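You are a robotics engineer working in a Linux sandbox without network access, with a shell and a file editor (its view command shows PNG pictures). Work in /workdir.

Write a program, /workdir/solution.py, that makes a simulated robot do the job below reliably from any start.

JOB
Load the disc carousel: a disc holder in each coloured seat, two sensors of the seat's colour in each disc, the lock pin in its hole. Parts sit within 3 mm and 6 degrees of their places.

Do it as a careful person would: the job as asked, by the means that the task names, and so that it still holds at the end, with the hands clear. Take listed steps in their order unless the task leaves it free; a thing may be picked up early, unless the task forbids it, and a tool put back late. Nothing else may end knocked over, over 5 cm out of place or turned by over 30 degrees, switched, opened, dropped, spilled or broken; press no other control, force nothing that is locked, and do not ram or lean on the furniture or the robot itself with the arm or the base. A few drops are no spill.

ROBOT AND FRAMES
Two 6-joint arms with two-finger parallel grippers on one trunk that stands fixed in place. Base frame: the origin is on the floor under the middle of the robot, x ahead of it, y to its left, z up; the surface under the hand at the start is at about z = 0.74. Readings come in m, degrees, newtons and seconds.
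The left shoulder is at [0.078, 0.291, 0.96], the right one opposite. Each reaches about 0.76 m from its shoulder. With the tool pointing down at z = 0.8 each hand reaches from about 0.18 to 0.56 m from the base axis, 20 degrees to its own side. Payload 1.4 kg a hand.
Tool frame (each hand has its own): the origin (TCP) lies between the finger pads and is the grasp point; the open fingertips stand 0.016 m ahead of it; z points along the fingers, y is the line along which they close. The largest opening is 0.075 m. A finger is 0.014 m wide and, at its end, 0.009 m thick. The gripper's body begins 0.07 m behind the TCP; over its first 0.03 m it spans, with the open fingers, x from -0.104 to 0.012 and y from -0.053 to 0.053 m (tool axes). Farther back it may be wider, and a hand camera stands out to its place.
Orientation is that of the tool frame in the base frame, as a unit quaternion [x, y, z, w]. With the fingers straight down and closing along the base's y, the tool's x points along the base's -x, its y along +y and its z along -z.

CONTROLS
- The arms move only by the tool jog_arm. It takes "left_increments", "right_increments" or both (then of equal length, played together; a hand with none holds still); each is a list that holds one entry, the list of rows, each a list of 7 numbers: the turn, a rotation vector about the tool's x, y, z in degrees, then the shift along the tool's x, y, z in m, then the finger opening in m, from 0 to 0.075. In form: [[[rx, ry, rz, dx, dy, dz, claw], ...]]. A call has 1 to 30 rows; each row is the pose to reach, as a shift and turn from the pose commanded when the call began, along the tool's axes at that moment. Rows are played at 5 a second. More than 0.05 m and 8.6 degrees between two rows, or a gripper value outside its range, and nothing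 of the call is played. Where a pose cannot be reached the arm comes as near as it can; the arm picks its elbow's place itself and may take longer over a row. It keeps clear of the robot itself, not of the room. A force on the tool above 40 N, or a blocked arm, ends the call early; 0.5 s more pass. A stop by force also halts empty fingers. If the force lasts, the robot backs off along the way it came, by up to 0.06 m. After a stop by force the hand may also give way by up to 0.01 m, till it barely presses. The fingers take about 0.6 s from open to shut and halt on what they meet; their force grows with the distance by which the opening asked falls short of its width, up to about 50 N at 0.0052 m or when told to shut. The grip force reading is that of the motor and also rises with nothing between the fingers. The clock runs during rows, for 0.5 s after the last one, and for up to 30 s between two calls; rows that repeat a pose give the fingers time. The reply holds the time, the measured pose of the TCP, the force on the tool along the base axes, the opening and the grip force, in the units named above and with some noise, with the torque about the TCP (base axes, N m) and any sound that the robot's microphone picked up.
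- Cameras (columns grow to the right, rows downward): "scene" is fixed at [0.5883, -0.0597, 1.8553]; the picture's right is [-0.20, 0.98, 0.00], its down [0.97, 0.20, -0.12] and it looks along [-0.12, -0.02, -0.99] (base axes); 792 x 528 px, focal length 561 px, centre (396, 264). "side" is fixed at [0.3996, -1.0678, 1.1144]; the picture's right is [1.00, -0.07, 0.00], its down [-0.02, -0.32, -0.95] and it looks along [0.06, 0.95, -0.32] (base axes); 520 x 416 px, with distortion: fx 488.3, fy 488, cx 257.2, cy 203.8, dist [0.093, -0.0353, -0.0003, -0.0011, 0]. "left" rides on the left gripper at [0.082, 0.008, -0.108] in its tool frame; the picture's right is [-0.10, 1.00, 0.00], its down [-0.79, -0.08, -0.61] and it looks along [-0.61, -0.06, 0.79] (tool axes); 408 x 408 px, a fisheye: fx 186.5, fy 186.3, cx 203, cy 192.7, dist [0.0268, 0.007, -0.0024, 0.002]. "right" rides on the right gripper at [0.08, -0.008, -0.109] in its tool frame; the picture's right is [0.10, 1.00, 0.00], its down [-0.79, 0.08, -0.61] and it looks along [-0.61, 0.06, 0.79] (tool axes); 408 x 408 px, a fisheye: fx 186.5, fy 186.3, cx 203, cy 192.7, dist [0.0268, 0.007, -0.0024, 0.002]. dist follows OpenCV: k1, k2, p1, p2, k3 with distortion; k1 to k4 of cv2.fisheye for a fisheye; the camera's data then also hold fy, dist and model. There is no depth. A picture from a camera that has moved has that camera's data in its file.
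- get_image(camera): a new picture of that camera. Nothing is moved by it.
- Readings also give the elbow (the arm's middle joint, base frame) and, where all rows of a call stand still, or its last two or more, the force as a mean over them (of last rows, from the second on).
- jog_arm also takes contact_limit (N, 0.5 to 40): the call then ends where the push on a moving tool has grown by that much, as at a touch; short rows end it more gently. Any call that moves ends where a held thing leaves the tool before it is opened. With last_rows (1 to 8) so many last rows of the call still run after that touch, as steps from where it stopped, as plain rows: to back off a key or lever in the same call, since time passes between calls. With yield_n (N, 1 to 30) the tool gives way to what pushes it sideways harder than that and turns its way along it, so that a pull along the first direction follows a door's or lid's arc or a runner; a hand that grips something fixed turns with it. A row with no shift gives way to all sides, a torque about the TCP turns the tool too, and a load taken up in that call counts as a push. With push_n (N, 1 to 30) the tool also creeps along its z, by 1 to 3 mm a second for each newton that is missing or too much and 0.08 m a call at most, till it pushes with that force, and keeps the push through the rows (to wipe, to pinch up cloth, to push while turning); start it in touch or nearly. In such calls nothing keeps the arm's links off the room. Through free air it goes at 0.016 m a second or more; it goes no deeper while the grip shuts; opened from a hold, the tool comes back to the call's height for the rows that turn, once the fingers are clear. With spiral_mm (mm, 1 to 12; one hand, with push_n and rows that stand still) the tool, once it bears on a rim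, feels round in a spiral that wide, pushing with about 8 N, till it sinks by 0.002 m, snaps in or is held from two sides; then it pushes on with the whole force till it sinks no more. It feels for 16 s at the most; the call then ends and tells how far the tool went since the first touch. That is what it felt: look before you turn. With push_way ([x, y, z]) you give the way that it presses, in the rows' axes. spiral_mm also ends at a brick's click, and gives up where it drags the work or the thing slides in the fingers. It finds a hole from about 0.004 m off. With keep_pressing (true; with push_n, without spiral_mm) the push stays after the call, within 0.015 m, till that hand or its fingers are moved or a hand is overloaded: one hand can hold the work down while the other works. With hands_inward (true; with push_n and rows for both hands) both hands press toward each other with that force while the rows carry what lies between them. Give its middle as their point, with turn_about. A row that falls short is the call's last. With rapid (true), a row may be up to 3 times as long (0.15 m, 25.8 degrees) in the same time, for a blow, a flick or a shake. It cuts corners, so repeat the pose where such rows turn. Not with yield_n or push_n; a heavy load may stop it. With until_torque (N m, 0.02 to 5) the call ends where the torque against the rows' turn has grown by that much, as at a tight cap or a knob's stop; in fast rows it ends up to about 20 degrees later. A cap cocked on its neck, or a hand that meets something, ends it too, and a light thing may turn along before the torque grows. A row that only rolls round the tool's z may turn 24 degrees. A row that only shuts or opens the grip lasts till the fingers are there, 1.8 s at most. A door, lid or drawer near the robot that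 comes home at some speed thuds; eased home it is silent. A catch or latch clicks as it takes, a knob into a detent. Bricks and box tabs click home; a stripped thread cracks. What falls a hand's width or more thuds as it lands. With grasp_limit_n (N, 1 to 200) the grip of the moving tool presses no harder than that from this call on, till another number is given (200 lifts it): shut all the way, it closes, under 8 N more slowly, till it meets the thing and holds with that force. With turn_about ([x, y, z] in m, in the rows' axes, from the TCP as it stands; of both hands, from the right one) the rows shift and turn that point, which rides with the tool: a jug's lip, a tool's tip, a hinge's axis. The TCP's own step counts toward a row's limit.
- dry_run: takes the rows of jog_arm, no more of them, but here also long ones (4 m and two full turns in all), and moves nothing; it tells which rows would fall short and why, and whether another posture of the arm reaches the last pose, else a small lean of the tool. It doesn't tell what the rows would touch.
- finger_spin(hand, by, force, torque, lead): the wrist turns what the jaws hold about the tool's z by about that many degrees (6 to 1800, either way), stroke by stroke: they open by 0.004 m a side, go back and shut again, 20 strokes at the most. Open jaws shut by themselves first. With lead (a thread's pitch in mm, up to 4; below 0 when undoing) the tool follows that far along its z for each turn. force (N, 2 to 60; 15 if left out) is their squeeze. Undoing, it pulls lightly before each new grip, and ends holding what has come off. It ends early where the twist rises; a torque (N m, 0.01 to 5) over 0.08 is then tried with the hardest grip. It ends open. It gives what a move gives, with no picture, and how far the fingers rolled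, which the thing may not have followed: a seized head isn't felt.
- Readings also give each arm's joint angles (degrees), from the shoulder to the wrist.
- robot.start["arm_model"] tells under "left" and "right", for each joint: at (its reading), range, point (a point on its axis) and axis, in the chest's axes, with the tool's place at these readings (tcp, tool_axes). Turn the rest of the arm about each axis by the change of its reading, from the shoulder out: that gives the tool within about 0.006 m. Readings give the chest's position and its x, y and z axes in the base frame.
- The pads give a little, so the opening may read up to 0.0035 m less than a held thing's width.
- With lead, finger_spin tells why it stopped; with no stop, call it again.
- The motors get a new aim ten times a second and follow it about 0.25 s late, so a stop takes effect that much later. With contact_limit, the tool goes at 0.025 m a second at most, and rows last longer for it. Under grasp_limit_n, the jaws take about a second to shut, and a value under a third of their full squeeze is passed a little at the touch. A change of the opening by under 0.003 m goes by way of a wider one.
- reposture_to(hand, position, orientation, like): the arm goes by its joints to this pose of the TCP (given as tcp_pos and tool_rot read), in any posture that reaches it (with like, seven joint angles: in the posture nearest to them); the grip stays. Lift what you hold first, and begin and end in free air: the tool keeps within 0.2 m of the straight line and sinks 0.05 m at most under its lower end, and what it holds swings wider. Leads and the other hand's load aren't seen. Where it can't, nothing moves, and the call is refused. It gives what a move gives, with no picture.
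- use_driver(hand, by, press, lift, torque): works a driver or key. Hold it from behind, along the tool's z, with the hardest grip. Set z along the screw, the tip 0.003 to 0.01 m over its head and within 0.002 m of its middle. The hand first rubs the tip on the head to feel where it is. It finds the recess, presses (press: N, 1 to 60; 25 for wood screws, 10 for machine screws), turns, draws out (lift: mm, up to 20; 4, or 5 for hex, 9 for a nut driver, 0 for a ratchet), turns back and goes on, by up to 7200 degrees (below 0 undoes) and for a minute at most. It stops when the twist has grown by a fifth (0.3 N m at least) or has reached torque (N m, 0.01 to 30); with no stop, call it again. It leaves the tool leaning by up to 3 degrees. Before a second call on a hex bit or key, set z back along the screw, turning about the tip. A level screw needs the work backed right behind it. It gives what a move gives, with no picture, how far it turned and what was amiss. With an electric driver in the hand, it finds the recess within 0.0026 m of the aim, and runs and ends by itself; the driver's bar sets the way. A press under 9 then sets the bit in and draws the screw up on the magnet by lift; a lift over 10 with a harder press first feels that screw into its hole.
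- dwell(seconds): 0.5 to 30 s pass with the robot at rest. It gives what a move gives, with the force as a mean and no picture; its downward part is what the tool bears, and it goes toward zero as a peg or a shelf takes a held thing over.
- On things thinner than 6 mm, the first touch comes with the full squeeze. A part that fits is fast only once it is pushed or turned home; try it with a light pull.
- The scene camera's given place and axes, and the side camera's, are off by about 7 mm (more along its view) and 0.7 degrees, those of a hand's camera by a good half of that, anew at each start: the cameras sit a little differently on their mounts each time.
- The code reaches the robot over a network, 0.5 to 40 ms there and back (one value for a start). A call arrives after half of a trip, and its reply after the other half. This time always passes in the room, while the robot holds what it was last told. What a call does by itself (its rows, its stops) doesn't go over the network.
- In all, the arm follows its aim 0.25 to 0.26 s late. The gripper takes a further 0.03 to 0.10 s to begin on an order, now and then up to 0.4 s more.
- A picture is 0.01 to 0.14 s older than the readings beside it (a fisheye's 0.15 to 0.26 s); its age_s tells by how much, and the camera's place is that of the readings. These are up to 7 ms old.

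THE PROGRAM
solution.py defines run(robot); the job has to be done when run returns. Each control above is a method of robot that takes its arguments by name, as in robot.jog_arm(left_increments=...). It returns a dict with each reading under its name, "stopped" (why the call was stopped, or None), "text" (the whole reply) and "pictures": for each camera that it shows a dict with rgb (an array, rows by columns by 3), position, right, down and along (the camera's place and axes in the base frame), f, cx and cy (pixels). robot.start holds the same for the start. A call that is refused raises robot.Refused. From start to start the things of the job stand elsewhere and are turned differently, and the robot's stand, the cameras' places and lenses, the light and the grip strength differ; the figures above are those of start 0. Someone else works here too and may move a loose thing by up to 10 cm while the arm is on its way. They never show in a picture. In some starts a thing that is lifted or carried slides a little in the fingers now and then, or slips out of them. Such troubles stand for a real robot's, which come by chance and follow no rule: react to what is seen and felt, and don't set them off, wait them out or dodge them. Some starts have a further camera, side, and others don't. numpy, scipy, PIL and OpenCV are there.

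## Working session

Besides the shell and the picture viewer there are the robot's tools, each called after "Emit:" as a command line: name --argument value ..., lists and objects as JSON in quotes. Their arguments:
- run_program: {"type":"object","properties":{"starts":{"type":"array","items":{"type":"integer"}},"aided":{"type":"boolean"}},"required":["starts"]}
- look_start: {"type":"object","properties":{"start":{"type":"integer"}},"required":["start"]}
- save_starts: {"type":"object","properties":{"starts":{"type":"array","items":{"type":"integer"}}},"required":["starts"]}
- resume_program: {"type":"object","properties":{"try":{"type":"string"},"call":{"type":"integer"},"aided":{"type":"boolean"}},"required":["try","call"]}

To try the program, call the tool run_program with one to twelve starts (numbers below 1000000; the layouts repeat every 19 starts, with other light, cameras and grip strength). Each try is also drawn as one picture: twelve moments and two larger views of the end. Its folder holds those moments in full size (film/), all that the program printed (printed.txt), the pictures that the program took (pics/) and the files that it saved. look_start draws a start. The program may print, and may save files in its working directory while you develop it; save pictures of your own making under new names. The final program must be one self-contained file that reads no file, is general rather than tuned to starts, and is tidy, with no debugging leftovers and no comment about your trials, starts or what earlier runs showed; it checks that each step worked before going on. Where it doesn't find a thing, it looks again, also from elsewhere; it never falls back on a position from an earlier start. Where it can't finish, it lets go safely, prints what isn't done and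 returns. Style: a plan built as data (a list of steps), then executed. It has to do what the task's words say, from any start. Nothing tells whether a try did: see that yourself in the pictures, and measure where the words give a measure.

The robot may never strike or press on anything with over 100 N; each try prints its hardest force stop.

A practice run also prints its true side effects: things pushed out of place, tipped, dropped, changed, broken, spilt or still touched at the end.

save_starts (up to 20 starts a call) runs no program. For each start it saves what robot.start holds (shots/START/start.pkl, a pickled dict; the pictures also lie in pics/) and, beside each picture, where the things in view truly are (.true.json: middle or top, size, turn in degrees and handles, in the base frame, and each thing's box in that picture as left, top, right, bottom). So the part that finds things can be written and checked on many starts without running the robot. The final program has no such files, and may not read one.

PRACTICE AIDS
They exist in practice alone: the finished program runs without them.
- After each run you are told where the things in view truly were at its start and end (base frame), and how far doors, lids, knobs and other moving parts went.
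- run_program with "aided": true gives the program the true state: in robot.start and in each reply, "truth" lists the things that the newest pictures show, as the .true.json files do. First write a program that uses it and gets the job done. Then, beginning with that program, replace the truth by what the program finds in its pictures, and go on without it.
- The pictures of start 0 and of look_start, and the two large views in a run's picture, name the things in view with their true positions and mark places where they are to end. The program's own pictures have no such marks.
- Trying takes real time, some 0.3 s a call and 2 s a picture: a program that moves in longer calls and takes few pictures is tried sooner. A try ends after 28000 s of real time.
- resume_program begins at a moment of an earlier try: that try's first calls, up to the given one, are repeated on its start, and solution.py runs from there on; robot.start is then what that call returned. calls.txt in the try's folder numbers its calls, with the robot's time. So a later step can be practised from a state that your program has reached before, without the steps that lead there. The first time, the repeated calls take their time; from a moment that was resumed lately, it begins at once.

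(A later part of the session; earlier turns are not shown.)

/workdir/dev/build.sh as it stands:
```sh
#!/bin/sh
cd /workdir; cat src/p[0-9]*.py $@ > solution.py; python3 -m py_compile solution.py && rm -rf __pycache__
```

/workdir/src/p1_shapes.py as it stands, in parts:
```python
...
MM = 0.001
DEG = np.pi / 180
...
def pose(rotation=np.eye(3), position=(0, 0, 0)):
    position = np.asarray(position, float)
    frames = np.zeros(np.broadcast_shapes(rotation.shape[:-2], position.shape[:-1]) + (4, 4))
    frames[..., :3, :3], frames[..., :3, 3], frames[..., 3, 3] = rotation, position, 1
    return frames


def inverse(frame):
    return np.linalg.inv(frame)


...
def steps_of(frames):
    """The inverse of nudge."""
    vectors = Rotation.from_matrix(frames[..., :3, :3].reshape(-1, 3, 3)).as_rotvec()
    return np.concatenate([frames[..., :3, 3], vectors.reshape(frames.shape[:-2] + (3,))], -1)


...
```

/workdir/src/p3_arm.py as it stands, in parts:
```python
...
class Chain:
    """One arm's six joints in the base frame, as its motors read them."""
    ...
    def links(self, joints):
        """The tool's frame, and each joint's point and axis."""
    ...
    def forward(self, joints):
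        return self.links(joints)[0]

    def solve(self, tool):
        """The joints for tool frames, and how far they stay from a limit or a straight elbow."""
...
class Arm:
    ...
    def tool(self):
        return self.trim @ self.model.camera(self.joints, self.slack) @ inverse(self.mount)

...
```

```bash
cd /workdir; export OMP_NUM_THREADS=1 OPENBLAS_NUM_THREADS=1
python3 -c "import matplotlib; print(matplotlib.__version__)"
cat > dev/s4.py <<'E'
from lib import *
np.set_printoptions(precision=2,suppress=True,linewidth=220,formatter={'float':lambda x:f'{x:5.2f}'})
def readq(ch,reply,side):
    joints = np.radians(reply[side + "_joint angles"])[Chain.JOINTS]
    told = pose(Rotation.from_quat(reply[side + "_tool_rot"]).as_matrix(), reply[side + "_tcp_pos"])
    misses = steps_of(inverse(told) @ ch.forward(joints + np.vstack([np.zeros(6), 1e-6 * np.eye(6)])))
    misses = misses / np.array([0.06 * MM] * 3 + [0.05 * DEG] * 3)
    slopes = (misses[1:] - misses[0]) / 1e-6
    return joints - np.linalg.solve(slopes @ slopes.T + np.eye(6) / (0.04 * DEG) ** 2, slopes @ misses[0])
def load(run,sd):
    LOG,NOTES=pickle.load(open(run+'/log.pkl','rb'))
    ch=Chain(LOG[0][2],sd)
    base={'left':np.array([0,25,85,65,90,0])*DEG,'right':np.array([0,55,32,70,90,0])*DEG}[sd]
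    return [(tag,(rows[sd]-base)/DEG,(readq(ch,LOG[i][2],sd)-base)/DEG,LOG[i][2]['time_s']) for tag,i,rows in NOTES]
if __name__=='__main__':
    A=load(sys.argv[1],'left');B=load(sys.argv[1],'right')
    for a,b in zip(A,B):
        if a[0] in sys.argv[2]: print(a[0],a[3],a[1][-1],'L',a[2],'R',b[2])
E
python3 dev/s4.py runs/007_start0 goABCHE
```

```text
go 4.6 [ 0.00  0.00  0.00  0.00  0.00  0.00] L [ 0.36 -0.71  0.60  0.31  0.26  0.38] R [-0.21 -0.97  1.07  0.54  0.22 -0.33]
A 5.3 [ 0.00  0.00  0.00  0.00  0.00  0.00] L [ 0.34 -0.72  0.60  0.21  0.27  0.42] R [-0.18 -0.48  0.12  0.62  0.21 -0.38]
A 6.0 [ 0.15  0.15 -0.15  0.15  0.15  0.15] L [ 0.38 -0.55  0.50  0.19  0.28  0.43] R [-0.12 -0.48  0.13  0.60  0.23 -0.30]
A 6.7 [ 0.30  0.30 -0.30  0.30  0.30  0.30] L [ 0.41 -0.49  0.51  0.19  0.28  0.40] R [ 0.07 -0.54  0.18  0.31  0.28 -0.10]
A 7.4 [ 0.45  0.45 -0.45  0.45  0.45  0.45] L [ 0.41 -0.48  0.50  0.18  0.28  0.40] R [ 0.10 -0.58  1.03 -0.28  0.27 -0.09]
A 8.2 [ 0.60  0.60 -0.60  0.60  0.60  0.60] L [ 0.61 -0.23  0.28  0.22  0.50  0.49] R [ 0.35 -0.23  0.28  0.33  0.29  0.02]
A 8.9 [ 0.75  0.75 -0.75  0.75  0.75  0.75] L [ 0.72  0.36 -0.30  0.57  0.56  0.49] R [ 0.55  0.14 -0.40  0.59  0.40  0.38]
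A 9.6 [ 0.90  0.90 -0.90  0.90  0.90  0.90] L [ 0.72  0.36 -0.32  0.56  0.56  0.49] R [ 0.59  0.05 -0.31  0.52  0.42  0.50]
A 10.3 [ 1.05  1.05 -1.05  1.05  1.05  1.05] L [ 0.77  0.35 -0.32  0.57  0.54  0.51] R [ 0.73  0.06 -0.23  0.48  0.43  0.56]
A 11.1 [ 1.20  1.20 -1.20  1.20  1.20  1.20] L [ 0.77  0.69 -0.80  1.00  0.62  0.99] R [ 1.11  0.56 -0.78  1.09  1.10  1.00]
A 11.8 [ 1.35  1.35 -1.35  1.35  1.35  1.35] L [ 1.25  1.09 -1.28  1.25  1.12  1.20] R [ 1.22  0.54 -0.76  1.12  1.11  1.10]
A 12.5 [ 1.50  1.50 -1.50  1.50  1.50  1.50] L [ 1.25  1.11 -1.32  1.29  1.12  1.20] R [ 1.28  0.42 -0.11  0.56  1.13  1.18]
A 13.2 [ 1.65  1.65 -1.65  1.65  1.65  1.65] L [ 1.38  1.13 -1.29  1.29  1.12  1.37] R [ 1.39  0.41  0.29  0.49  1.20  1.23]
A 13.9 [ 1.80  1.80 -1.80  1.80  1.80  1.80] L [ 1.68  1.35 -1.43  1.54  1.60  1.61] R [ 1.73  0.50  0.40  0.51  1.69  1.62]
A 14.6 [ 1.95  1.95 -1.95  1.95  1.95  1.95] L [ 1.64  1.31 -1.55  1.68  1.51  1.59] R [ 1.73  0.70 -0.30  1.11  1.62  1.62]
A 15.3 [ 2.10  2.10 -2.10  2.10  2.10  2.10] L [ 1.71  1.38 -1.55  1.67  1.49  1.68] R [ 1.77  0.85 -0.71  1.16  1.64  1.58]
A 16.1 [ 1.95  1.95 -1.95  1.95  1.95  1.95] L [ 1.69  1.38 -1.57  1.76  1.50  1.68] R [ 1.75  1.10 -1.21  1.40  1.62  1.58]
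A 17.0 [ 1.80  1.80 -1.80  1.80  1.80  1.80] L [ 1.71  1.41 -1.62  1.78  1.49  1.68] R [ 1.73  1.39 -1.81  1.71  1.62  1.61]
A 17.8 [ 1.65  1.65 -1.65  1.65  1.65  1.65] L [ 1.63  1.39 -1.59  1.71  1.48  1.59] R [ 1.58  1.29 -0.91  0.99  1.51  1.51]
A 18.5 [ 1.50  1.50 -1.50  1.50  1.50  1.50] L [ 1.58  1.38 -1.60  1.72  1.49  1.62] R [ 1.58  1.34 -0.64  1.09  1.61  1.55]
A 19.2 [ 1.35  1.35 -1.35  1.35  1.35  1.35] L [ 1.53  1.38 -1.58  1.72  1.48  1.60] R [ 1.49  1.33 -1.09  1.28  1.50  1.52]
A 20.0 [ 1.20  1.20 -1.20  1.20  1.20  1.20] L [ 1.32  1.34 -1.41  1.24  1.31  1.61] R [ 1.44  1.32 -1.02  1.24  1.49  1.50]
A 20.8 [ 1.05  1.05 -1.05  1.05  1.05  1.05] L [ 1.30  1.35 -1.39  1.24  1.32  1.60] R [ 1.42  1.33 -2.41  1.87  1.50  1.49]
A 21.7 [ 0.90  0.90 -0.90  0.90  0.90  0.90] L [ 1.11  1.34 -1.41  1.17  1.31  1.40] R [ 1.14  1.31 -0.91  1.07  1.11  1.18]
A 22.4 [ 0.75  0.75 -0.75  0.75  0.75  0.75] L [ 1.10  1.33 -1.40  1.18  1.32  1.40] R [ 1.11  1.29 -1.01  1.10  1.06  1.12]
A 23.1 [ 0.60  0.60 -0.60  0.60  0.60  0.60] L [ 0.92  1.29 -1.07  0.82  1.20  0.79] R [ 0.99  1.32 -2.00  1.48  1.06  1.11]
A 23.8 [ 0.45  0.45 -0.45  0.45  0.45  0.45] L [ 0.59  1.23 -0.86  0.59  0.66  0.63] R [ 0.81  0.52  1.12 -0.39  0.99  0.71]
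A 24.6 [ 0.30  0.30 -0.30  0.30  0.30  0.30] L [ 0.52  1.22 -0.89  0.61  0.70  0.50] R [ 0.66  0.54  0.79 -0.24  0.99  0.59]
A 25.3 [ 0.15  0.15 -0.15  0.15  0.15  0.15] L [ 0.45  1.23 -0.88  0.61  0.70  0.47] R [ 0.35  0.57  0.11  0.04  0.57  0.60]
A 26.0 [ 0.00  0.00  0.00  0.00  0.00  0.00] L [ 0.14  0.64 -0.13 -0.03  0.31  0.32] R [ 0.23  0.63 -1.70  0.99  0.50  0.60]
A 26.7 [-0.15 -0.15  0.15 -0.15 -0.15 -0.15] L [ 0.02  0.61 -0.09  0.01  0.31  0.22] R [ 0.03  0.66 -1.49  0.93  0.12  0.27]
A 27.4 [-0.30 -0.30  0.30 -0.30 -0.30 -0.30] L [-0.11  0.56 -0.09 -0.00  0.32  0.10] R [-0.04  0.25  0.19 -0.37  0.09  0.02]
A 28.1 [-0.45 -0.45  0.45 -0.45 -0.45 -0.45] L [-0.11  0.57 -0.08 -0.01  0.32  0.10] R [-0.18  0.30  0.11 -0.20  0.08 -0.14]
A 28.9 [-0.60 -0.60  0.60 -0.60 -0.60 -0.60] L [-0.33  0.09  0.31 -0.40  0.00 -0.32] R [-0.24  0.35  0.12 -0.23  0.10 -0.18]
A 29.7 [-0.75 -0.75  0.75 -0.75 -0.75 -0.75] L [-0.50  0.05  0.39 -0.41 -0.08 -0.50] R [-0.52  0.11 -0.00 -0.41 -0.52 -0.51]
A 30.4 [-0.90 -0.90  0.90 -0.90 -0.90 -0.90] L [-0.71  0.03  0.38 -0.41 -0.57 -0.48] R [-0.61  0.18  0.38 -0.43 -0.49 -0.51]
A 31.1 [-1.05 -1.05  1.05 -1.05 -1.05 -1.05] L [-0.77 -0.16  0.62 -0.82 -0.53 -0.88] R [-0.74  0.11 -0.01 -0.32 -0.63 -0.71]
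A 31.9 [-1.20 -1.20  1.20 -1.20 -1.20 -1.20] L [-0.83 -0.17  0.61 -0.81 -0.53 -1.01] R [-0.93  0.16 -0.04 -0.31 -0.70 -0.90]
A 32.6 [-1.35 -1.35  1.35 -1.35 -1.35 -1.35] L [-1.13 -0.89  1.26 -1.40 -1.02 -1.15] R [-1.02 -0.22  0.09 -0.69 -0.72 -0.95]
A 33.3 [-1.50 -1.50  1.50 -1.50 -1.50 -1.50] L [-1.23 -0.84  1.34 -1.38 -0.98 -1.25] R [-1.11 -0.26  0.72 -0.92 -0.80 -1.03]
A 34.0 [-1.65 -1.65  1.65 -1.65 -1.65 -1.65] L [-1.23 -0.84  1.34 -1.38 -0.98 -1.25] R [-1.52 -0.50  0.60 -1.09 -1.40 -1.27]
A 34.7 [-1.80 -1.80  1.80 -1.80 -1.80 -1.80] L [-1.58 -0.91  1.36 -1.41 -1.48 -1.50] R [-1.59 -0.45  0.63 -1.09 -1.42 -1.34]
A 35.4 [-1.95 -1.95  1.95 -1.95 -1.95 -1.95] L [-1.65 -1.33  1.69 -1.60 -1.43 -1.48] R [-1.71 -0.52  0.70 -1.10 -1.61 -1.65]
A 36.2 [-2.10 -2.10  2.10 -2.10 -2.10 -2.10] L [-1.65 -1.33  1.69 -1.60 -1.43 -1.48] R [-1.88 -0.51  0.67 -1.13 -1.61 -1.79]
A 36.9 [-1.95 -1.95  1.95 -1.95 -1.95 -1.95] L [-1.66 -1.33  1.69 -1.60 -1.43 -1.48] R [-1.87 -0.47  0.43 -0.99 -1.61 -1.79]
A 37.6 [-1.80 -1.80  1.80 -1.80 -1.80 -1.80] L [-1.59 -1.30  1.79 -1.83 -1.41 -1.40] R [-1.82 -0.60  0.80 -1.29 -1.59 -1.77]
A 38.4 [-1.65 -1.65  1.65 -1.65 -1.65 -1.65] L [-1.57 -1.34  1.89 -1.95 -1.41 -1.44] R [-1.71 -0.61  0.77 -1.23 -1.58 -1.72]
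A 39.1 [-1.50 -1.50  1.50 -1.50 -1.50 -1.50] L [-1.47 -1.31  1.91 -1.60 -1.37 -1.40] R [-1.64 -0.69  1.18 -1.34 -1.57 -1.69]
A 39.9 [-1.35 -1.35  1.35 -1.35 -1.35 -1.35] L [-1.43 -1.31  1.89 -1.60 -1.36 -1.39] R [-1.59 -0.66  1.12 -1.30 -1.57 -1.71]
A 40.6 [-1.20 -1.20  1.20 -1.20 -1.20 -1.20] L [-1.42 -1.32  1.89 -1.60 -1.36 -1.38] R [-1.57 -0.87  1.90 -1.71 -1.57 -1.71]
A 41.3 [-1.05 -1.05  1.05 -1.05 -1.05 -1.05] L [-1.37 -1.30  1.78 -1.31 -1.42 -1.36] R [-1.31 -0.87  1.82 -1.67 -1.18 -1.41]
A 42.2 [-0.90 -0.90  0.90 -0.90 -0.90 -0.90] L [-1.05 -1.28  1.48 -1.10 -1.13 -1.20] R [-1.20 -0.43 -1.01  0.21 -1.22 -1.34]
A 42.9 [-0.75 -0.75  0.75 -0.75 -0.75 -0.75] L [-1.02 -1.27  1.47 -1.11 -1.11 -1.20] R [-1.10 -0.47 -0.78  0.01 -1.21 -1.30]
A 43.6 [-0.60 -0.60  0.60 -0.60 -0.60 -0.60] L [-0.88 -1.27  1.49 -1.10 -1.12 -1.08] R [-0.98 -0.56  0.94 -0.63 -0.99 -0.90]
A 44.4 [-0.45 -0.45  0.45 -0.45 -0.45 -0.45] L [-0.80 -1.03  1.12 -0.78 -0.94 -0.67] R [-0.79 -0.51  0.88 -0.61 -0.97 -0.77]
A 45.1 [-0.30 -0.30  0.30 -0.30 -0.30 -0.30] L [-0.56 -0.74  0.74 -0.43 -0.83 -0.61] R [-0.49 -0.47  0.79 -0.42 -0.67 -0.81]
A 45.8 [-0.15 -0.15  0.15 -0.15 -0.15 -0.15] L [-0.51 -0.73  0.73 -0.44 -0.82 -0.59] R [-0.36 -0.52  0.87 -0.62 -0.60 -0.70]
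A 46.6 [ 0.00  0.00  0.00  0.00  0.00  0.00] L [-0.46 -0.76  0.76 -0.48 -0.83 -0.51] R [-0.20 -0.41  0.96 -0.36 -0.22 -0.50]
B 47.3 [ 2.00  2.00 -2.00  2.00  2.00  2.00] L [ 1.71  1.36 -1.41  1.70  1.59  1.63] R [ 1.77  0.19  0.10  0.70  1.60  1.59]
B 48.1 [ 2.00  2.00 -2.00  2.00  2.00  2.00] L [ 1.81  1.47 -1.64  1.89  1.81  1.78] R [ 1.81  0.53 -0.08  0.80  1.70  1.60]
B 48.8 [ 2.00  2.00 -2.00  2.00  2.00  2.00] L [ 1.81  1.47 -1.64  1.89  1.81  1.78] R [ 1.81  0.53 -0.08  0.80  1.70  1.60]
B 49.5 [ 2.00  2.00 -2.00  2.00  2.00  2.00] L [ 1.81  1.48 -1.65  1.88  1.81  1.78] R [ 1.82  0.54 -0.09  0.79  1.70  1.60]
B 50.2 [ 0.00  0.00  0.00  0.00  0.00  0.00] L [ 0.30  1.03 -0.47  0.28  0.49  0.50] R [ 0.32  0.59 -0.21  0.10  0.38  0.28]
B 50.9 [ 0.00  0.00  0.00  0.00  0.00  0.00] L [ 0.26  1.01 -0.41  0.28  0.51  0.49] R [ 0.31  0.51 -0.13  0.06  0.44  0.27]
B 51.6 [ 0.00  0.00  0.00  0.00  0.00  0.00] L [ 0.26  1.01 -0.41  0.28  0.51  0.49] R [ 0.30  0.54 -0.19  0.10  0.45  0.27]
B 52.4 [ 0.00  0.00  0.00  0.00  0.00  0.00] L [ 0.26  1.01 -0.41  0.28  0.51  0.49] R [ 0.30  0.54 -0.19  0.10  0.45  0.27]
C 55.0 [ 0.00  0.00  0.00  0.00  0.00  0.00] L [ 0.13 -0.11  0.04 -0.17  0.10 -0.10] R [ 0.12 -0.21  1.27 -0.63  0.40  0.22]
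C 57.8 [ 0.00  0.00  0.00  0.00  0.00  0.00] L [ 0.08  0.27  0.08  0.12  0.22 -0.13] R [ 0.15 -0.03  1.08 -0.52  0.09 -0.16]
C 60.7 [ 0.00  0.00  0.00  0.00  0.00  0.00] L [ 0.10 -0.40  0.28 -0.10  0.11 -0.01] R [ 0.11 -0.41  0.77 -0.53  0.11 -0.02]
C 63.3 [ 0.00  0.00  0.00  0.00  0.00  0.00] L [-0.18  0.18  0.21 -0.18  0.10 -0.03] R [-0.08 -0.09 -0.19  0.31  0.21  0.05]
C 66.1 [ 0.00  0.00  0.00  0.00  0.00  0.00] L [ 0.08  0.17  0.16 -0.02  0.22  0.09] R [ 0.00  0.06 -0.01  0.13  0.11  0.10]
H 66.8 [ 0.00  0.00  0.00  0.00  0.00  0.00] L [ 0.04  0.13  0.17  0.07  0.21  0.07] R [ 0.00  0.05 -0.03  0.12  0.11  0.10]
C 70.6 [ 0.00  0.00  0.00  0.00  0.00  0.00] L [-0.02  0.11  0.19  0.09 -0.02 -0.00] R [ 0.03 -0.23  0.45 -0.24 -0.00  0.01]
C 74.5 [ 0.00  0.00  0.00  0.00  0.00  0.00] L [-0.03 -0.00  0.08 -0.19  0.10  0.03] R [ 0.07  0.30 -1.00  0.60  0.18  0.01]
C 78.4 [ 0.00  0.00  0.00  0.00  0.00  0.00] L [-0.07  0.14  0.30 -0.03  0.09  0.02] R [ 0.05  0.02  0.30 -0.21 -0.11  0.03]
C 82.4 [ 0.00  0.00  0.00  0.00  0.00  0.00] L [-0.01 -0.01  0.32 -0.30  0.08 -0.00] R [-0.02 -0.30  1.38 -0.83  0.21 -0.14]
C 86.3 [ 0.00  0.00  0.00  0.00  0.00  0.00] L [-0.13  0.21  0.25 -0.16  0.11 -0.01] R [-0.01 -0.06  1.41 -0.70  0.14 -0.13]
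H 87.0 [ 0.00  0.00  0.00  0.00  0.00  0.00] L [-0.13  0.23  0.22 -0.12  0.11 -0.01] R [-0.01 -0.07  1.42 -0.68  0.14 -0.13]
C 90.0 [ 0.00  0.00  0.00  0.00  0.00  0.00] L [-0.02  0.01  0.10 -0.19  0.11  0.09] R [-0.06 -0.27 -0.31  0.26 -0.08 -0.08]
C 93.2 [ 0.00  0.00  0.00  0.00  0.00  0.00] L [-0.00  0.15  0.22  0.06  0.11  0.10] R [-0.07 -0.02  0.27 -0.04 -0.13 -0.13]
C 96.4 [ 0.00  0.00  0.00  0.00  0.00  0.00] L [-0.01  0.35 -0.01  0.05 -0.10 -0.00] R [-0.08 -0.10  0.47 -0.14 -0.05  0.13]
C 99.4 [ 0.00  0.00  0.00  0.00  0.00  0.00] L [ 0.13  0.23  0.13  0.06  0.10 -0.10] R [-0.07  0.11  0.78 -0.43 -0.01  0.02]
C 102.5 [ 0.00  0.00  0.00  0.00  0.00  0.00] L [-0.05  0.53 -0.19  0.09  0.00 -0.19] R [-0.04 -0.38  0.37  0.06  0.00 -0.02]
H 103.2 [ 0.00  0.00  0.00  0.00  0.00  0.00] L [-0.05  0.53 -0.19  0.09  0.00 -0.19] R [-0.04 -0.38  0.37  0.06  0.00 -0.02]
E 156.6 [ 2.00  0.00  0.00  0.00  0.00  0.00] L [ 1.82 -0.16  0.58  0.24 -0.19 -0.00] R [ 1.91 -0.13 -0.50  0.73 -0.13  0.09]
E 157.3 [ 0.00  0.00  0.00  0.00  0.00  0.00] L [ 0.28 -0.18  0.37  0.29 -0.21  0.02] R [ 0.22 -0.14 -0.45  0.67 -0.24  0.12]
E 158.0 [-2.00  0.00  0.00  0.00  0.00  0.00] L [-1.84 -0.23  0.37  0.11 -0.21  0.00] R [-1.83 -0.27 -0.01  0.16 -0.12  0.13]
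E 158.8 [ 0.00  0.00  0.00  0.00  0.00  0.00] L [-0.46 -0.17  0.33 -0.03 -0.23  0.01] R [-0.42 -0.23  0.58 -0.22 -0.13  0.14]
E 159.6 [ 0.00  2.00  0.00  0.00  0.00  0.00] L [-0.22  0.93  0.41 -0.18 -0.21  0.01] R [-0.17  0.99  0.47 -0.24 -0.12  0.03]
E 160.3 [ 0.00  0.00  0.00  0.00  0.00  0.00] L [-0.24  0.86  0.33  0.07 -0.21  0.04] R [-0.16  1.18 -0.22  0.30 -0.13 -0.01]
E 161.0 [ 0.00 -2.00  0.00  0.00  0.00  0.00] L [-0.14 -1.41  0.26  0.01 -0.16  0.06] R [-0.19 -0.08 -1.20  0.78 -0.12 -0.02]
E 161.9 [ 0.00  0.00  0.00  0.00  0.00  0.00] L [-0.13 -0.83  0.30  0.02 -0.13  0.10] R [-0.10 -0.51  0.17 -0.33 -0.05  0.01]
E 162.7 [ 0.00  0.00  2.00  0.00  0.00  0.00] L [-0.21 -0.57  1.41 -0.03 -0.22  0.12] R [-0.15 -0.43  1.99 -0.18 -0.11  0.04]
E 163.5 [ 0.00  0.00  0.00  0.00  0.00  0.00] L [-0.26 -0.44  0.53  0.13 -0.20  0.09] R [-0.22 -0.06 -0.39  0.40 -0.08  0.05]
E 164.4 [ 0.00  0.00 -2.00  0.00  0.00  0.00] L [-0.23 -0.36 -1.68  0.18 -0.09  0.06] R [-0.10  0.10 -1.53  0.06 -0.01  0.01]
E 165.3 [ 0.00  0.00  0.00  0.00  0.00  0.00] L [-0.27 -0.33  0.03 -0.15 -0.12  0.09] R [-0.15  0.02  0.28  0.06 -0.11  0.04]
E 166.2 [ 0.00  0.00  0.00  2.00  0.00  0.00] L [-0.12 -0.35  0.01  1.40 -0.10  0.10] R [-0.15 -0.01 -0.42  2.28 -0.11 -0.01]
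E 166.9 [ 0.00  0.00  0.00  0.00  0.00  0.00] L [-0.12 -0.31 -0.00  0.50 -0.10  0.10] R [-0.09  0.04 -0.41  1.16 -0.01  0.01]
E 167.7 [ 0.00  0.00  0.00 -2.00  0.00  0.00] L [-0.09 -0.34  0.04 -1.49 -0.01  0.12] R [-0.06  0.05 -0.41 -1.04 -0.01  0.02]
E 168.4 [ 0.00  0.00  0.00  0.00  0.00  0.00] L [-0.14 -0.34  0.03 -0.15 -0.12  0.10] R [-0.10 -0.31  1.51 -1.38 -0.01  0.01]
E 169.1 [ 0.00  0.00  0.00  0.00  2.00  0.00] L [-0.13 -0.32  0.01  0.14  1.62  0.07] R [-0.05 -0.20  1.50 -0.79  1.72  0.02]
E 169.9 [ 0.00  0.00  0.00  0.00  0.00  0.00] L [-0.17 -0.33  0.01  0.09  0.30 -0.08] R [-0.04 -0.23  0.08 -0.12  0.37  0.00]
E 170.6 [ 0.00  0.00  0.00  0.00 -2.00  0.00] L [-0.16 -0.34  0.02  0.11 -1.50  0.07] R [-0.05 -0.14  0.20  0.03 -1.31 -0.01]
E 171.5 [ 0.00  0.00  0.00  0.00  0.00  0.00] L [-0.09 -0.29 -0.02  0.10 -0.28  0.12] R [-0.02 -0.19  0.62 -0.29 -0.27  0.01]
E 172.3 [ 0.00  0.00  0.00  0.00  0.00  2.00] L [-0.13 -0.35 -0.01  0.00 -0.33  1.71] R [-0.07 -0.14  0.35  0.06 -0.24  1.50]
E 173.0 [ 0.00  0.00  0.00  0.00  0.00  0.00] L [-0.06 -0.35  0.07  0.13 -0.17  0.40] R [-0.06 -0.25  0.41 -0.43 -0.19  0.48]
E 173.7 [ 0.00  0.00  0.00  0.00  0.00 -2.00] L [-0.09 -0.32 -0.00  0.13 -0.20 -1.38] R [-0.08 -0.17  0.59 -0.22 -0.21 -1.52]
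E 174.4 [ 0.00  0.00  0.00  0.00  0.00  0.00] L [-0.12 -0.33 -0.01  0.09 -0.21 -0.53] R [-0.09 -0.12  0.20  0.11 -0.20 -0.23]Traceback (most recent call last):
  File "<string>", line 1, in <module>
    import matplotlib; print(matplotlib.__version__)
    ^^^^^^^^^^^^^^^^^
ModuleNotFoundError: No module named 'matplotlib'
```

```bash
cd /workdir; export OMP_NUM_THREADS=1 OPENBLAS_NUM_THREADS=1
cat > dev/s5.py <<'E'
from s4 import *
for run in ('runs/007_start0','runs/007_start16'):
  LOG,NOTES=pickle.load(open(run+'/log.pkl','rb'))
  for sd in ('left','right'):
    ch=Chain(LOG[0][2],sd)
    T=[];E=[];tags=[]
    for tag,i,rows in NOTES:
        r=LOG[i][2];q=readq(ch,r,sd);tool,pts,ax=ch.links(q)
        tau=(np.cross(ax,tool[:3,3]-pts)@r[sd+'_contact_force'])+ax@r[sd+'_torque']
        T.append(tau);E.append((rows[sd][-1]-q)/DEG);tags.append(tag)
    T=np.array(T);E=np.array(E)
    A=np.c_[E,np.ones(len(E))];K=np.linalg.lstsq(A,T,rcond=None)[0]
    print(run,sd);print(K.T);print('res',(T-A@K).std(0),'tot',T.std(0),'lag sd',E.std(0))
    if run.endswith('t0') and sd=='right':
        for t,e,g in list(zip(T,E,tags))[8:40]: print(g,e,t)
E
python3 dev/s5.py
```

```text
runs/007_start0 left
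[[-0.54 -0.04  0.01  0.10 -0.05 -0.04 -0.01]
 [-0.01 -0.06 -0.90 -0.32 -0.06  0.31  0.07]
 [-0.13  0.72 -1.54 -0.93 -0.10  0.81  0.12]
 [-0.13  0.74 -0.86 -0.72 -0.03  0.56  0.07]
 [ 0.27  0.01  0.00 -0.04 -0.05  0.05  0.00]
 [-0.06 -0.00  0.00  0.02 -0.02 -0.08 -0.00]]
res [ 0.19  0.30  0.68  0.48  0.09  0.04] tot [ 0.23  0.46  1.10  0.80  0.10  0.05] lag sd [ 0.20  0.57  0.40  0.24  0.33  0.26]
runs/007_start0 right
[[-0.60 -0.07  0.10  0.07 -0.03  0.04  0.00]
 [ 0.01  0.05 -1.12 -1.74 -0.63  0.37 -0.01]
 [ 0.04  0.53 -1.42 -2.55 -0.86  0.59 -0.09]
 [ 0.05  0.75 -1.28 -2.50 -0.80  0.59 -0.13]
 [ 0.22  0.02 -0.02 -0.02 -0.07  0.02 -0.00]
 [-0.05 -0.01  0.01  0.01  0.01 -0.11  0.01]]
res [ 0.26  1.03  1.48  1.45  0.08  0.04] tot [ 0.31  1.13  1.64  1.63  0.10  0.06] lag sd [ 0.20  0.68  0.87  0.56  0.29  0.29]
A [ 0.32  0.99 -0.82  0.57  0.62  0.49] [-0.30 -0.77 -0.64 -0.38  0.05 -0.04]
A [ 0.09  0.64 -0.42  0.11  0.10  0.20] [-0.27  1.29  2.18  2.31  0.04 -0.09]
A [ 0.13  0.81 -0.59  0.23  0.24  0.25] [-0.00  1.43  1.92  1.82 -0.01 -0.05]
A [ 0.22  1.08 -1.39  0.94  0.37  0.32] [-0.34 -1.13 -1.35 -1.16  0.08 -0.09]
A [ 0.26  1.24 -1.94  1.16  0.45  0.42] [-0.62 -0.79 -0.99 -0.86  0.16 -0.09]
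A [ 0.07  1.30 -2.20  1.29  0.11  0.18] [-0.47  0.32  0.45  0.44  0.11 -0.12]
A [ 0.22  1.25 -1.65  0.84  0.33  0.33] [ 0.42  1.81  2.28  2.05 -0.14  0.03]
A [ 0.33  1.25 -1.39  0.94  0.46  0.52] [-0.39  1.47  1.88  1.71  0.10 -0.08]
A [ 0.20  0.85 -0.74  0.55  0.33  0.37] [-0.34  1.96  2.62  2.47  0.11 -0.05]
A [ 0.07  0.41  0.01  0.09  0.18  0.19] [ 0.07 -0.31 -0.46 -0.48 -0.03 -0.03]
A [ 0.07  0.36 -0.74  0.66  0.14  0.14] [ 0.34 -1.32 -2.21 -2.31 -0.08  0.06]
A [-0.08  0.16 -0.86  0.41 -0.11 -0.05] [-0.01  1.30  1.56  1.36  0.02  0.01]
A [-0.14  0.02 -0.26  0.07 -0.15 -0.17] [ 0.32  0.56  0.63  0.53 -0.11  0.05]
A [-0.24 -0.12 -0.18 -0.04 -0.29 -0.30] [-0.08  0.47  0.28  0.05 -0.01  0.04]
A [-0.37 -0.28  1.36 -0.82 -0.45 -0.44] [ 0.60 -1.15 -1.71 -1.73 -0.16  0.06]
A [-0.24 -0.41  0.01 -0.17 -0.21 -0.28] [ 0.05  1.58  1.91  1.68 -0.02  0.06]
A [-0.36 -0.54  0.26 -0.35 -0.31 -0.37] [ 0.02  1.10  1.33  1.18 -0.01  0.02]
A [-0.39 -0.72  1.40 -0.88 -0.46 -0.51] [-0.12 -0.31 -0.50 -0.53  0.05  0.04]
A [-0.36 -0.07 -1.57  0.84 -0.54 -0.26] [ 0.21  1.11  1.16  0.87 -0.08  0.10]
A [-0.36 -0.24 -1.09  0.54 -0.69 -0.29] [-0.06  1.37  1.31  0.91  0.02  0.07]
A [-0.20 -0.42 -0.26  0.11 -0.42 -0.45] [ 0.22  1.46  1.35  0.91 -0.02  0.05]
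A [-0.23 -0.63  1.70 -0.99 -0.50 -0.60] [ 0.61  0.03 -0.40 -0.63 -0.16  0.12]
A [-0.18 -0.81  1.64 -1.08 -0.27 -0.42] [ 0.41  1.39  1.68  1.50 -0.10  0.09]
A [-0.26 -0.55  0.11  0.07 -0.39 -0.32] [ 0.43 -1.31 -1.97 -1.94 -0.10  0.07]
A [-0.27 -0.75  0.34 -0.25 -0.53 -0.31] [ 0.40  0.03 -0.83 -1.28 -0.11  0.12]
A [-0.36 -0.95  0.48 -0.37 -0.70 -0.42] [ 0.37  1.31  1.28  0.91 -0.07  0.06]
A [-0.23 -0.86  0.75 -0.34 -0.23 -0.24] [-0.01 -1.55 -2.82 -3.04 -0.03  0.01]
A [-0.29 -1.08  0.52 -0.47 -0.41 -0.39] [ 0.59  1.16  1.67  1.61 -0.16  0.06]
A [-0.31 -1.16  1.06 -0.73 -0.42 -0.34] [ 0.55  0.27 -0.78 -1.37 -0.13  0.10]
A [-0.27 -1.36  1.24 -0.89 -0.50 -0.30] [ 0.60  2.17  2.51  2.11 -0.16  0.14]
A [-0.33 -1.13  1.26 -0.66 -0.63 -0.40] [ 0.17 -1.53 -2.74 -2.94 -0.04 -0.02]
A [-0.39 -1.24  0.78 -0.58 -0.70 -0.47] [ 0.54  1.30  1.26  0.88 -0.13  0.05]
runs/007_start16 left
[[-0.54 -0.01 -0.02 -0.09  0.07 -0.02  0.01]
 [ 0.24 -0.05 -0.92 -0.21 -0.02 -0.04  0.01]
 [ 0.66  0.80 -1.51 -0.51 -0.18 -0.03  0.03]
 [ 0.45  0.82 -0.81 -0.41 -0.15 -0.01  0.03]
 [ 0.29  0.00  0.01  0.04 -0.13  0.03 -0.00]
 [-0.10 -0.00  0.01 -0.01  0.02 -0.08 -0.00]]
res [ 0.18  0.34  0.77  0.52  0.08  0.04] tot [ 0.21  0.53  1.25  0.88  0.10  0.05] lag sd [ 0.19  0.60  0.48  0.33  0.35  0.30]
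runs/007_start16 right
[[-0.58 -0.02 -0.03 -0.05 -0.06 -0.03  0.01]
 [-0.41  0.88 -0.42 -0.61 -0.36 -0.34  0.36]
 [-0.57  1.69 -0.32 -0.70 -0.53 -0.47  0.45]
 [-0.53  1.86 -0.15 -0.58 -0.52 -0.42  0.40]
 [ 0.21  0.00  0.00  0.00 -0.08  0.04 -0.00]
 [-0.05 -0.00 -0.01 -0.02 -0.01 -0.10 -0.00]]
res [ 0.28  1.22  1.71  1.65  0.09  0.04] tot [ 0.31  1.32  1.91  1.88  0.10  0.06] lag sd [ 0.19  0.60  0.86  0.48  0.32  0.30]
```

```bash
cd /workdir; export OMP_NUM_THREADS=1 OPENBLAS_NUM_THREADS=1
cat > dev/s6.py <<'E'
from s4 import *
R=[load(f'runs/007_start{s}',sd) for sd in ('left','right') for s in (0,16)]
for k in range(0,70):
    print(R[0][k][0],R[0][k][1][-1][0].round(2),*[(r[k][1][-1]-r[k][2])[:5] for r in R])
E
python3 dev/s6.py
```

```text
go 0.0 [-0.36  0.71 -0.60 -0.31 -0.26] [-0.26  0.82 -0.70 -0.21 -0.31] [ 0.21  0.97 -1.07 -0.54 -0.22] [ 0.28  0.36 -0.06  0.19  0.03]
A 0.0 [-0.34  0.72 -0.60 -0.21 -0.27] [-0.24  0.82 -0.70 -0.21 -0.31] [ 0.18  0.48 -0.12 -0.62 -0.21] [ 0.24  0.35  0.02  0.07  0.10]
A 0.15 [-0.23  0.70 -0.65 -0.04 -0.13] [-0.09  0.96 -0.84 -0.05 -0.16] [ 0.27  0.63 -0.28 -0.45 -0.08] [ 0.38  0.36 -0.16  0.23  0.26]
A 0.3 [-0.11  0.79 -0.81  0.11  0.02] [-0.04  0.99 -1.01  0.11 -0.08] [ 0.23  0.84 -0.48 -0.01  0.02] [ 0.30  0.33  0.02  0.20  0.30]
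A 0.45 [ 0.04  0.93 -0.95  0.27  0.17] [-0.05  0.77 -0.81  0.18  0.03] [ 0.35  1.03 -1.48  0.73  0.18] [ 0.31  0.35 -0.04  0.25  0.46]
A 0.6 [-0.01  0.83 -0.88  0.38  0.10] [ 0.11  0.51 -0.60  0.29  0.16] [ 0.25  0.83 -0.88  0.27  0.31] [ 0.26  0.62 -0.80  0.38  0.43]
A 0.75 [ 0.03  0.39 -0.45  0.18  0.19] [ 0.21  0.63 -0.68  0.35  0.33] [ 0.20  0.61 -0.35  0.16  0.35] [ 0.30  0.76 -0.76  0.53  0.57]
A 0.9 [ 0.18  0.54 -0.58  0.34  0.34] [ 0.24  0.66 -0.72  0.41  0.28] [ 0.31  0.85 -0.59  0.38  0.48] [ 0.22  0.70 -0.43  0.35  0.41]
A 1.05 [ 0.28  0.70 -0.73  0.48  0.51] [ 0.12  0.65 -0.65  0.36  0.28] [ 0.32  0.99 -0.82  0.57  0.62] [ 0.24  0.49 -0.86  0.62  0.49]
A 1.2 [ 0.43  0.51 -0.40  0.20  0.58] [ 0.29  0.81 -0.81  0.57  0.49] [ 0.09  0.64 -0.42  0.11  0.10] [ 0.18  0.18  0.10 -0.19  0.33]
A 1.35 [ 0.10  0.26 -0.07  0.10  0.23] [ 0.34  0.89 -0.93  0.74  0.64] [ 0.13  0.81 -0.59  0.23  0.24] [ 0.24 -0.07  0.66 -0.33  0.46]
A 1.5 [ 0.25  0.39 -0.18  0.21  0.38] [ 0.32  0.40 -0.25  0.14  0.68] [ 0.22  1.08 -1.39  0.94  0.37] [ 0.26 -0.19 -0.69  0.12  0.55]
A 1.65 [ 0.27  0.52 -0.36  0.36  0.53] [ 0.36  0.52 -0.39  0.25  0.82] [ 0.26  1.24 -1.94  1.16  0.45] [ 0.16  0.60 -0.88  0.36  0.26]
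A 1.8 [ 0.12  0.45 -0.37  0.26  0.20] [ 0.20  0.57 -0.37  0.35  0.41] [ 0.07  1.30 -2.20  1.29  0.11] [ 0.24  0.68 -0.61  0.20  0.43]
A 1.95 [ 0.31  0.64 -0.40  0.27  0.44] [ 0.29  0.66 -0.48  0.45  0.55] [ 0.22  1.25 -1.65  0.84  0.33] [ 0.30  0.37 -0.64  0.36  0.57]
A 2.1 [ 0.39  0.72 -0.55  0.43  0.61] [ 0.24  0.32 -0.30  0.10  0.60] [ 0.33  1.25 -1.39  0.94  0.46] [ 0.22  0.81 -1.68  0.73  0.56]
A 1.95 [ 0.26  0.57 -0.38  0.19  0.45] [ 0.07  0.24 -0.13  0.08  0.35] [ 0.20  0.85 -0.74  0.55  0.33] [ 0.09  0.53 -0.05  0.25  0.44]
A 1.8 [ 0.09  0.39 -0.18  0.02  0.31] [-0.06  0.08  0.03 -0.15  0.22] [ 0.07  0.41  0.01  0.09  0.18] [-0.02  0.09  0.77 -0.33  0.30]
A 1.65 [ 0.02  0.26 -0.06 -0.06  0.17] [ 0.02 -0.10  0.24 -0.33  0.16] [ 0.07  0.36 -0.74  0.66  0.14] [-0.05 -0.31  1.46 -0.76  0.26]
A 1.5 [-0.08  0.12  0.10 -0.22  0.01] [-0.11 -0.23  0.39 -0.17  0.01] [-0.08  0.16 -0.86  0.41 -0.11] [-0.13 -0.40  1.50 -0.89  0.09]
A 1.35 [-0.18 -0.03  0.23 -0.37 -0.13] [-0.22 -0.35  0.46 -0.31 -0.15] [-0.14  0.02 -0.26  0.07 -0.15] [-0.19 -1.15  0.48 -0.40 -0.00]
A 1.2 [-0.12 -0.14  0.21 -0.04 -0.11] [-0.37 -0.51  0.61 -0.45 -0.30] [-0.24 -0.12 -0.18 -0.04 -0.29] [-0.33 -0.77 -0.41 -0.44 -0.19]
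A 1.05 [-0.25 -0.30  0.34 -0.19 -0.27] [-0.13 -0.64  0.66 -0.48 -0.23] [-0.37 -0.28  1.36 -0.82 -0.45] [-0.34 -0.60  0.81 -0.38 -0.36]
A 0.9 [-0.21 -0.44  0.51 -0.27 -0.41] [-0.21 -0.78  0.72 -0.60 -0.36] [-0.24 -0.41  0.01 -0.17 -0.21] [-0.32 -0.55  1.21 -0.72 -0.46]
A 0.75 [-0.35 -0.58  0.65 -0.43 -0.57] [-0.32 -0.93  0.84 -0.76 -0.53] [-0.36 -0.54  0.26 -0.35 -0.31] [-0.29 -1.04  1.63 -0.98 -0.36]
A 0.6 [-0.32 -0.69  0.47 -0.22 -0.60] [-0.35 -0.91  0.54 -0.46 -0.52] [-0.39 -0.72  1.40 -0.88 -0.46] [-0.22 -1.01  0.51 -0.59 -0.20]
A 0.45 [-0.14 -0.78  0.41 -0.14 -0.21] [-0.27 -0.72  0.33 -0.39 -0.53] [-0.36 -0.07 -1.57  0.84 -0.54] [-0.24 -1.00  0.24 -0.53 -0.34]
A 0.3 [-0.22 -0.92  0.59 -0.31 -0.40] [-0.27 -0.90  0.51 -0.61 -0.74] [-0.36 -0.24 -1.09  0.54 -0.69] [-0.20 -0.70  2.31 -1.18 -0.40]
A 0.15 [-0.30 -1.08  0.73 -0.46 -0.55] [-0.42 -1.05  0.66 -0.76 -0.89] [-0.20 -0.42 -0.26  0.11 -0.42] [-0.20 -1.24  1.05 -0.76 -0.23]
A 0.0 [-0.14 -0.64  0.13  0.03 -0.31] [-0.27 -1.12  0.74 -0.74 -0.44] [-0.23 -0.63  1.70 -0.99 -0.50] [-0.24 -1.21  0.61 -0.59 -0.40]
A -0.15 [-0.17 -0.76  0.24 -0.16 -0.46] [-0.22 -1.02  0.63 -0.67 -0.37] [-0.18 -0.81  1.64 -1.08 -0.27] [-0.24 -1.27  0.76 -0.63 -0.44]
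A -0.3 [-0.19 -0.86  0.39 -0.30 -0.62] [-0.21 -1.16  0.81 -0.72 -0.40] [-0.26 -0.55  0.11  0.07 -0.39] [-0.30 -1.00  2.49 -1.32 -0.62]
A -0.45 [-0.34 -1.02  0.53 -0.44 -0.77] [-0.21 -1.02  0.73 -0.64 -0.35] [-0.27 -0.75  0.34 -0.25 -0.53] [-0.23 -1.19  0.53 -0.54 -0.36]
A -0.6 [-0.27 -0.69  0.29 -0.20 -0.60] [-0.19 -0.78  0.41 -0.40 -0.31] [-0.36 -0.95  0.48 -0.37 -0.70] [-0.27 -0.48 -0.76 -0.06 -0.50]
A -0.75 [-0.25 -0.80  0.36 -0.34 -0.67] [-0.15 -0.69  0.20 -0.25 -0.35] [-0.23 -0.86  0.75 -0.34 -0.23] [-0.28 -0.43  0.06 -0.16 -0.55]
A -0.9 [-0.19 -0.93  0.52 -0.49 -0.33] [-0.29 -0.85  0.38 -0.45 -0.50] [-0.29 -1.08  0.52 -0.47 -0.41] [-0.22 -0.68  0.69 -0.50 -0.51]
A -1.05 [-0.28 -0.89  0.43 -0.23 -0.52] [-0.33 -0.98  0.46 -0.61 -0.65] [-0.31 -1.16  1.06 -0.73 -0.42] [-0.12 -0.78  1.02 -0.75 -0.25]
A -1.2 [-0.37 -1.03  0.59 -0.39 -0.67] [-0.28 -0.99  0.60 -0.69 -0.53] [-0.27 -1.36  1.24 -0.89 -0.50] [-0.16 -0.72  1.01 -0.79 -0.39]
A -1.35 [-0.22 -0.46  0.09  0.05 -0.33] [-0.22 -0.92  0.48 -0.57 -0.44] [-0.33 -1.13  1.26 -0.66 -0.63] [-0.11 -1.17  1.54 -0.75 -0.16]
A -1.5 [-0.27 -0.66  0.16 -0.12 -0.52] [-0.37 -1.08  0.62 -0.72 -0.59] [-0.39 -1.24  0.78 -0.58 -0.70] [-0.15 -0.98  1.23 -0.76 -0.29]
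A -1.65 [-0.42 -0.81  0.31 -0.27 -0.67] [-0.25 -0.59  0.19 -0.17 -0.51] [-0.13 -1.15  1.05 -0.56 -0.25] [-0.23 -0.92  2.45 -1.36 -0.46]
A -1.8 [-0.22 -0.89  0.44 -0.39 -0.32] [-0.29 -0.75  0.34 -0.31 -0.66] [-0.21 -1.35  1.17 -0.71 -0.38] [-0.09 -1.12  0.41 -0.57 -0.19]
A -1.95 [-0.30 -0.62  0.26 -0.35 -0.52] [-0.35 -0.63  0.26 -0.23 -0.64] [-0.24 -1.43  1.25 -0.85 -0.34] [-0.24 -1.20  0.48 -0.66 -0.34]
A -2.1 [-0.45 -0.77  0.41 -0.50 -0.67] [-0.37 -0.79  0.42 -0.37 -0.80] [-0.22 -1.59  1.43 -0.97 -0.49] [-0.30 -0.98  2.02 -1.01 -0.50]
A -1.95 [-0.29 -0.62  0.26 -0.35 -0.52] [-0.22 -0.64  0.27 -0.22 -0.65] [-0.08 -1.48  1.52 -0.96 -0.34] [-0.17 -0.96  2.17 -1.01 -0.35]
A -1.8 [-0.21 -0.50  0.01  0.03 -0.39] [-0.11 -0.48 -0.01  0.08 -0.48] [ 0.02 -1.20  1.00 -0.51 -0.21] [-0.06 -1.02  0.79 -0.71 -0.18]
A -1.65 [-0.08 -0.31 -0.24  0.30 -0.24] [ 0.04 -0.33 -0.16  0.23 -0.33] [ 0.06 -1.04  0.88 -0.42 -0.07] [ 0.07 -0.70 -0.39  0.01 -0.04]
A -1.5 [-0.03 -0.19 -0.41  0.10 -0.13] [ 0.02 -0.18 -0.37  0.18 -0.27] [ 0.14 -0.81  0.32 -0.16  0.07] [ 0.08 -0.34 -0.13  0.19  0.07]
A -1.35 [ 0.08 -0.04 -0.54  0.25  0.01] [ 0.10 -0.04 -0.53  0.37 -0.18] [ 0.24 -0.69  0.23 -0.05  0.22] [ 0.13 -0.35 -0.18  0.21  0.21]
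A -1.2 [ 0.22  0.12 -0.69  0.40  0.16] [ 0.17  0.14 -0.69  0.35  0.00] [ 0.37 -0.33 -0.70  0.51  0.37] [ 0.27 -0.14 -0.50  0.22  0.36]
A -1.05 [ 0.32  0.25 -0.73  0.26  0.37] [ 0.32  0.30 -0.83  0.53  0.20] [ 0.26 -0.18 -0.77  0.62  0.13] [ 0.38 -0.04 -0.51  0.30  0.45]
A -0.9 [ 0.15  0.38 -0.58  0.20  0.23] [ 0.34  0.43 -0.96  0.70  0.32] [ 0.30 -0.47  1.91 -1.11  0.32] [ 0.23  0.30  0.57 -0.34  0.35]
A -0.75 [ 0.27  0.52 -0.72  0.36  0.36] [ 0.17  0.49 -0.64  0.30  0.21] [ 0.35 -0.28  1.53 -0.76  0.46] [ 0.25  0.25  0.77 -0.33  0.45]
A -0.6 [ 0.28  0.67 -0.89  0.50  0.52] [ 0.22  0.64 -0.78  0.38  0.36] [ 0.38 -0.04 -0.34  0.03  0.39] [ 0.32  0.17 -0.38  0.05  0.62]
A -0.45 [ 0.35  0.58 -0.67  0.33  0.49] [ 0.29  0.65 -0.73  0.57  0.54] [ 0.34  0.06 -0.43  0.16  0.52] [ 0.26  0.37  0.02 -0.10  0.35]
A -0.3 [ 0.26  0.44 -0.44  0.13  0.53] [ 0.29  0.71 -0.81  0.60  0.49] [ 0.19  0.17 -0.49  0.12  0.37] [ 0.29  0.38  0.19 -0.10  0.49]
A -0.15 [ 0.36  0.58 -0.58  0.29  0.67] [ 0.23  0.81 -0.82  0.58  0.47] [ 0.21  0.37 -0.72  0.47  0.45] [ 0.34  0.48  0.14  0.01  0.56]
A 0.0 [ 0.46  0.76 -0.76  0.48  0.83] [ 0.37  0.99 -0.98  0.74  0.62] [ 0.20  0.41 -0.96  0.36  0.22] [ 0.13  0.46 -1.59  0.85  0.30]
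B 2.0 [ 0.29  0.64 -0.59  0.30  0.41] [ 0.20  0.79 -0.88  0.56  0.51] [ 0.23  1.81 -2.10  1.30  0.40] [ 0.27  0.91 -0.59  0.90  0.69]
B 2.0 [ 0.19  0.53 -0.36  0.11  0.19] [ 0.22  0.81 -0.88  0.61  0.61] [ 0.19  1.47 -1.92  1.20  0.30] [ 0.21  0.87 -0.49  0.84  0.67]
B 2.0 [ 0.19  0.53 -0.36  0.11  0.19] [ 0.21  0.81 -0.88  0.61  0.62] [ 0.19  1.47 -1.92  1.20  0.30] [ 0.21  0.87 -0.49  0.84  0.67]
B 2.0 [ 0.19  0.52 -0.35  0.12  0.19] [ 0.19  0.80 -0.87  0.62  0.58] [ 0.18  1.46 -1.91  1.21  0.30] [ 0.21  0.87 -0.49  0.84  0.67]
B 0.0 [-0.30 -1.03  0.47 -0.28 -0.49] [-0.23 -0.86  0.41 -0.31 -0.31] [-0.32 -0.59  0.21 -0.10 -0.38] [-0.45 -1.32  1.49 -0.79 -0.47]
B 0.0 [-0.26 -1.01  0.41 -0.28 -0.51] [-0.21 -0.86  0.40 -0.32 -0.32] [-0.31 -0.51  0.13 -0.06 -0.44] [-0.45 -1.30  1.50 -0.80 -0.49]
B 0.0 [-0.26 -1.01  0.41 -0.28 -0.51] [-0.21 -0.84  0.36 -0.28 -0.32] [-0.30 -0.54  0.19 -0.10 -0.45] [-0.44 -1.30  1.50 -0.80 -0.49]
B 0.0 [-0.26 -1.01  0.41 -0.28 -0.51] [-0.21 -0.83  0.35 -0.29 -0.32] [-0.30 -0.54  0.19 -0.10 -0.45] [-0.44 -1.30  1.50 -0.80 -0.49]
P 0.55 [ 0.05 -0.75 -0.66 -0.42  0.27] [ 0.09 -0.90 -0.30 -0.33  0.36] [ 0.04 -0.86 -0.86 -0.14  0.26] [ 0.07 -0.90 -0.33 -0.43  0.13]
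C 0.0 [-0.13  0.11 -0.04  0.17 -0.10] [-0.05 -0.22  0.02  0.03 -0.01] [-0.12  0.21 -1.27  0.63 -0.40] [-0.08  0.12 -1.31  0.77 -0.19]
P 0.43 [ 0.19  0.73  0.08  0.45  0.59] [ 0.15  0.67  0.12  0.32  0.54] [ 0.10  0.89  0.16  0.26  0.40] [ 0.04  0.40  0.56  0.02  0.12]
C 0.0 [-0.08 -0.27 -0.08 -0.12 -0.22] [-0.12 -0.31 -0.10  0.11 -0.10] [-0.15  0.03 -1.08  0.52 -0.09] [-0.03 -0.61 -0.10 -0.19  0.02]
```

```bash
cd /workdir; cat > dev/e7.py <<'E'
@logged
def run(robot):
    ch={s:Chain(robot.start,s) for s in ('left','right')}
    cmd={s:ch[s].first for s in ch}
    def send(tag,rows,**kw):
        tab={}
        for s in ch:
            st=steps_of(inverse(ch[s].forward(cmd[s]))@ch[s].forward(np.array(rows[s])))
            tab[s+'_increments']=[np.c_[st[:,3:]/DEG,st[:,:3],np.full(len(st),0.075)].tolist()]
            cmd[s]=rows[s][-1]
        r=robot.jog_arm(**tab,**kw);NOTES.append((tag,len(LOG)-1,{s:np.array(rows[s]) for s in ch}))
    base={'left':np.array([0,25,85,65,90,0])*DEG,'right':np.array([0,55,32,70,90,0])*DEG}
    send('go',{s:np.linspace(cmd[s],base[s],21)[1:] for s in ch})
    def off(tag,o,**kw):
        send(tag,{s:base[s]+np.atleast_2d(o)*DEG for s in ch},**kw)
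    e=np.eye(6)
    for k in range(10): off('a',e[0]*1e-5*(-1)**k)
    for k in range(10): off('b',e[0]*2e-3*(-1)**k)
    for k in range(10): off('c',e[0]*2e-2*(-1)**k)
    for k in range(10): off('d',e[0]*0.1*(-1)**k)
    for k in range(10): off('e',e[5]*0.3*(-1)**k)
    for k in range(10): off('f',[e[0]*0.1,e[0]*0])
    for k in range(10): off('g',[e[0]*0.1*(-1)**k]*4)
    for k in range(10): off('h',e[0]*0.1*(-1)**k,contact_limit=40)
    for k in range(10): off('i',e[0]*0.1*(-1)**k,rapid=True)
    for k in range(10): off('j',[e[0]*0.1*(-1)**k*(1+1e-2*i) for i in range(6)])
    for k in range(10): off('k',[e[0]*0.1*(-1)**k*(1+0.1*i) for i in range(6)])
    for k in range(10): off('l',e[0]*0.1*(-1)**k,yield_n=30)
    for k in range(6):
        T=ch['right'].forward(base['right']+e[0]*0.1*DEG*(-1)**k)
        r=robot.reposture_to(hand='right',position=T[:3,3].tolist(),orientation=Rotation.from_matrix(T[:3,:3]).as_quat().tolist());NOTES.append(('m',len(LOG)-1,{s:base[s][None] for s in ch}))
E
sh dev/build.sh dev/wrap.py dev/e7.py
```

```text
(no output)
```

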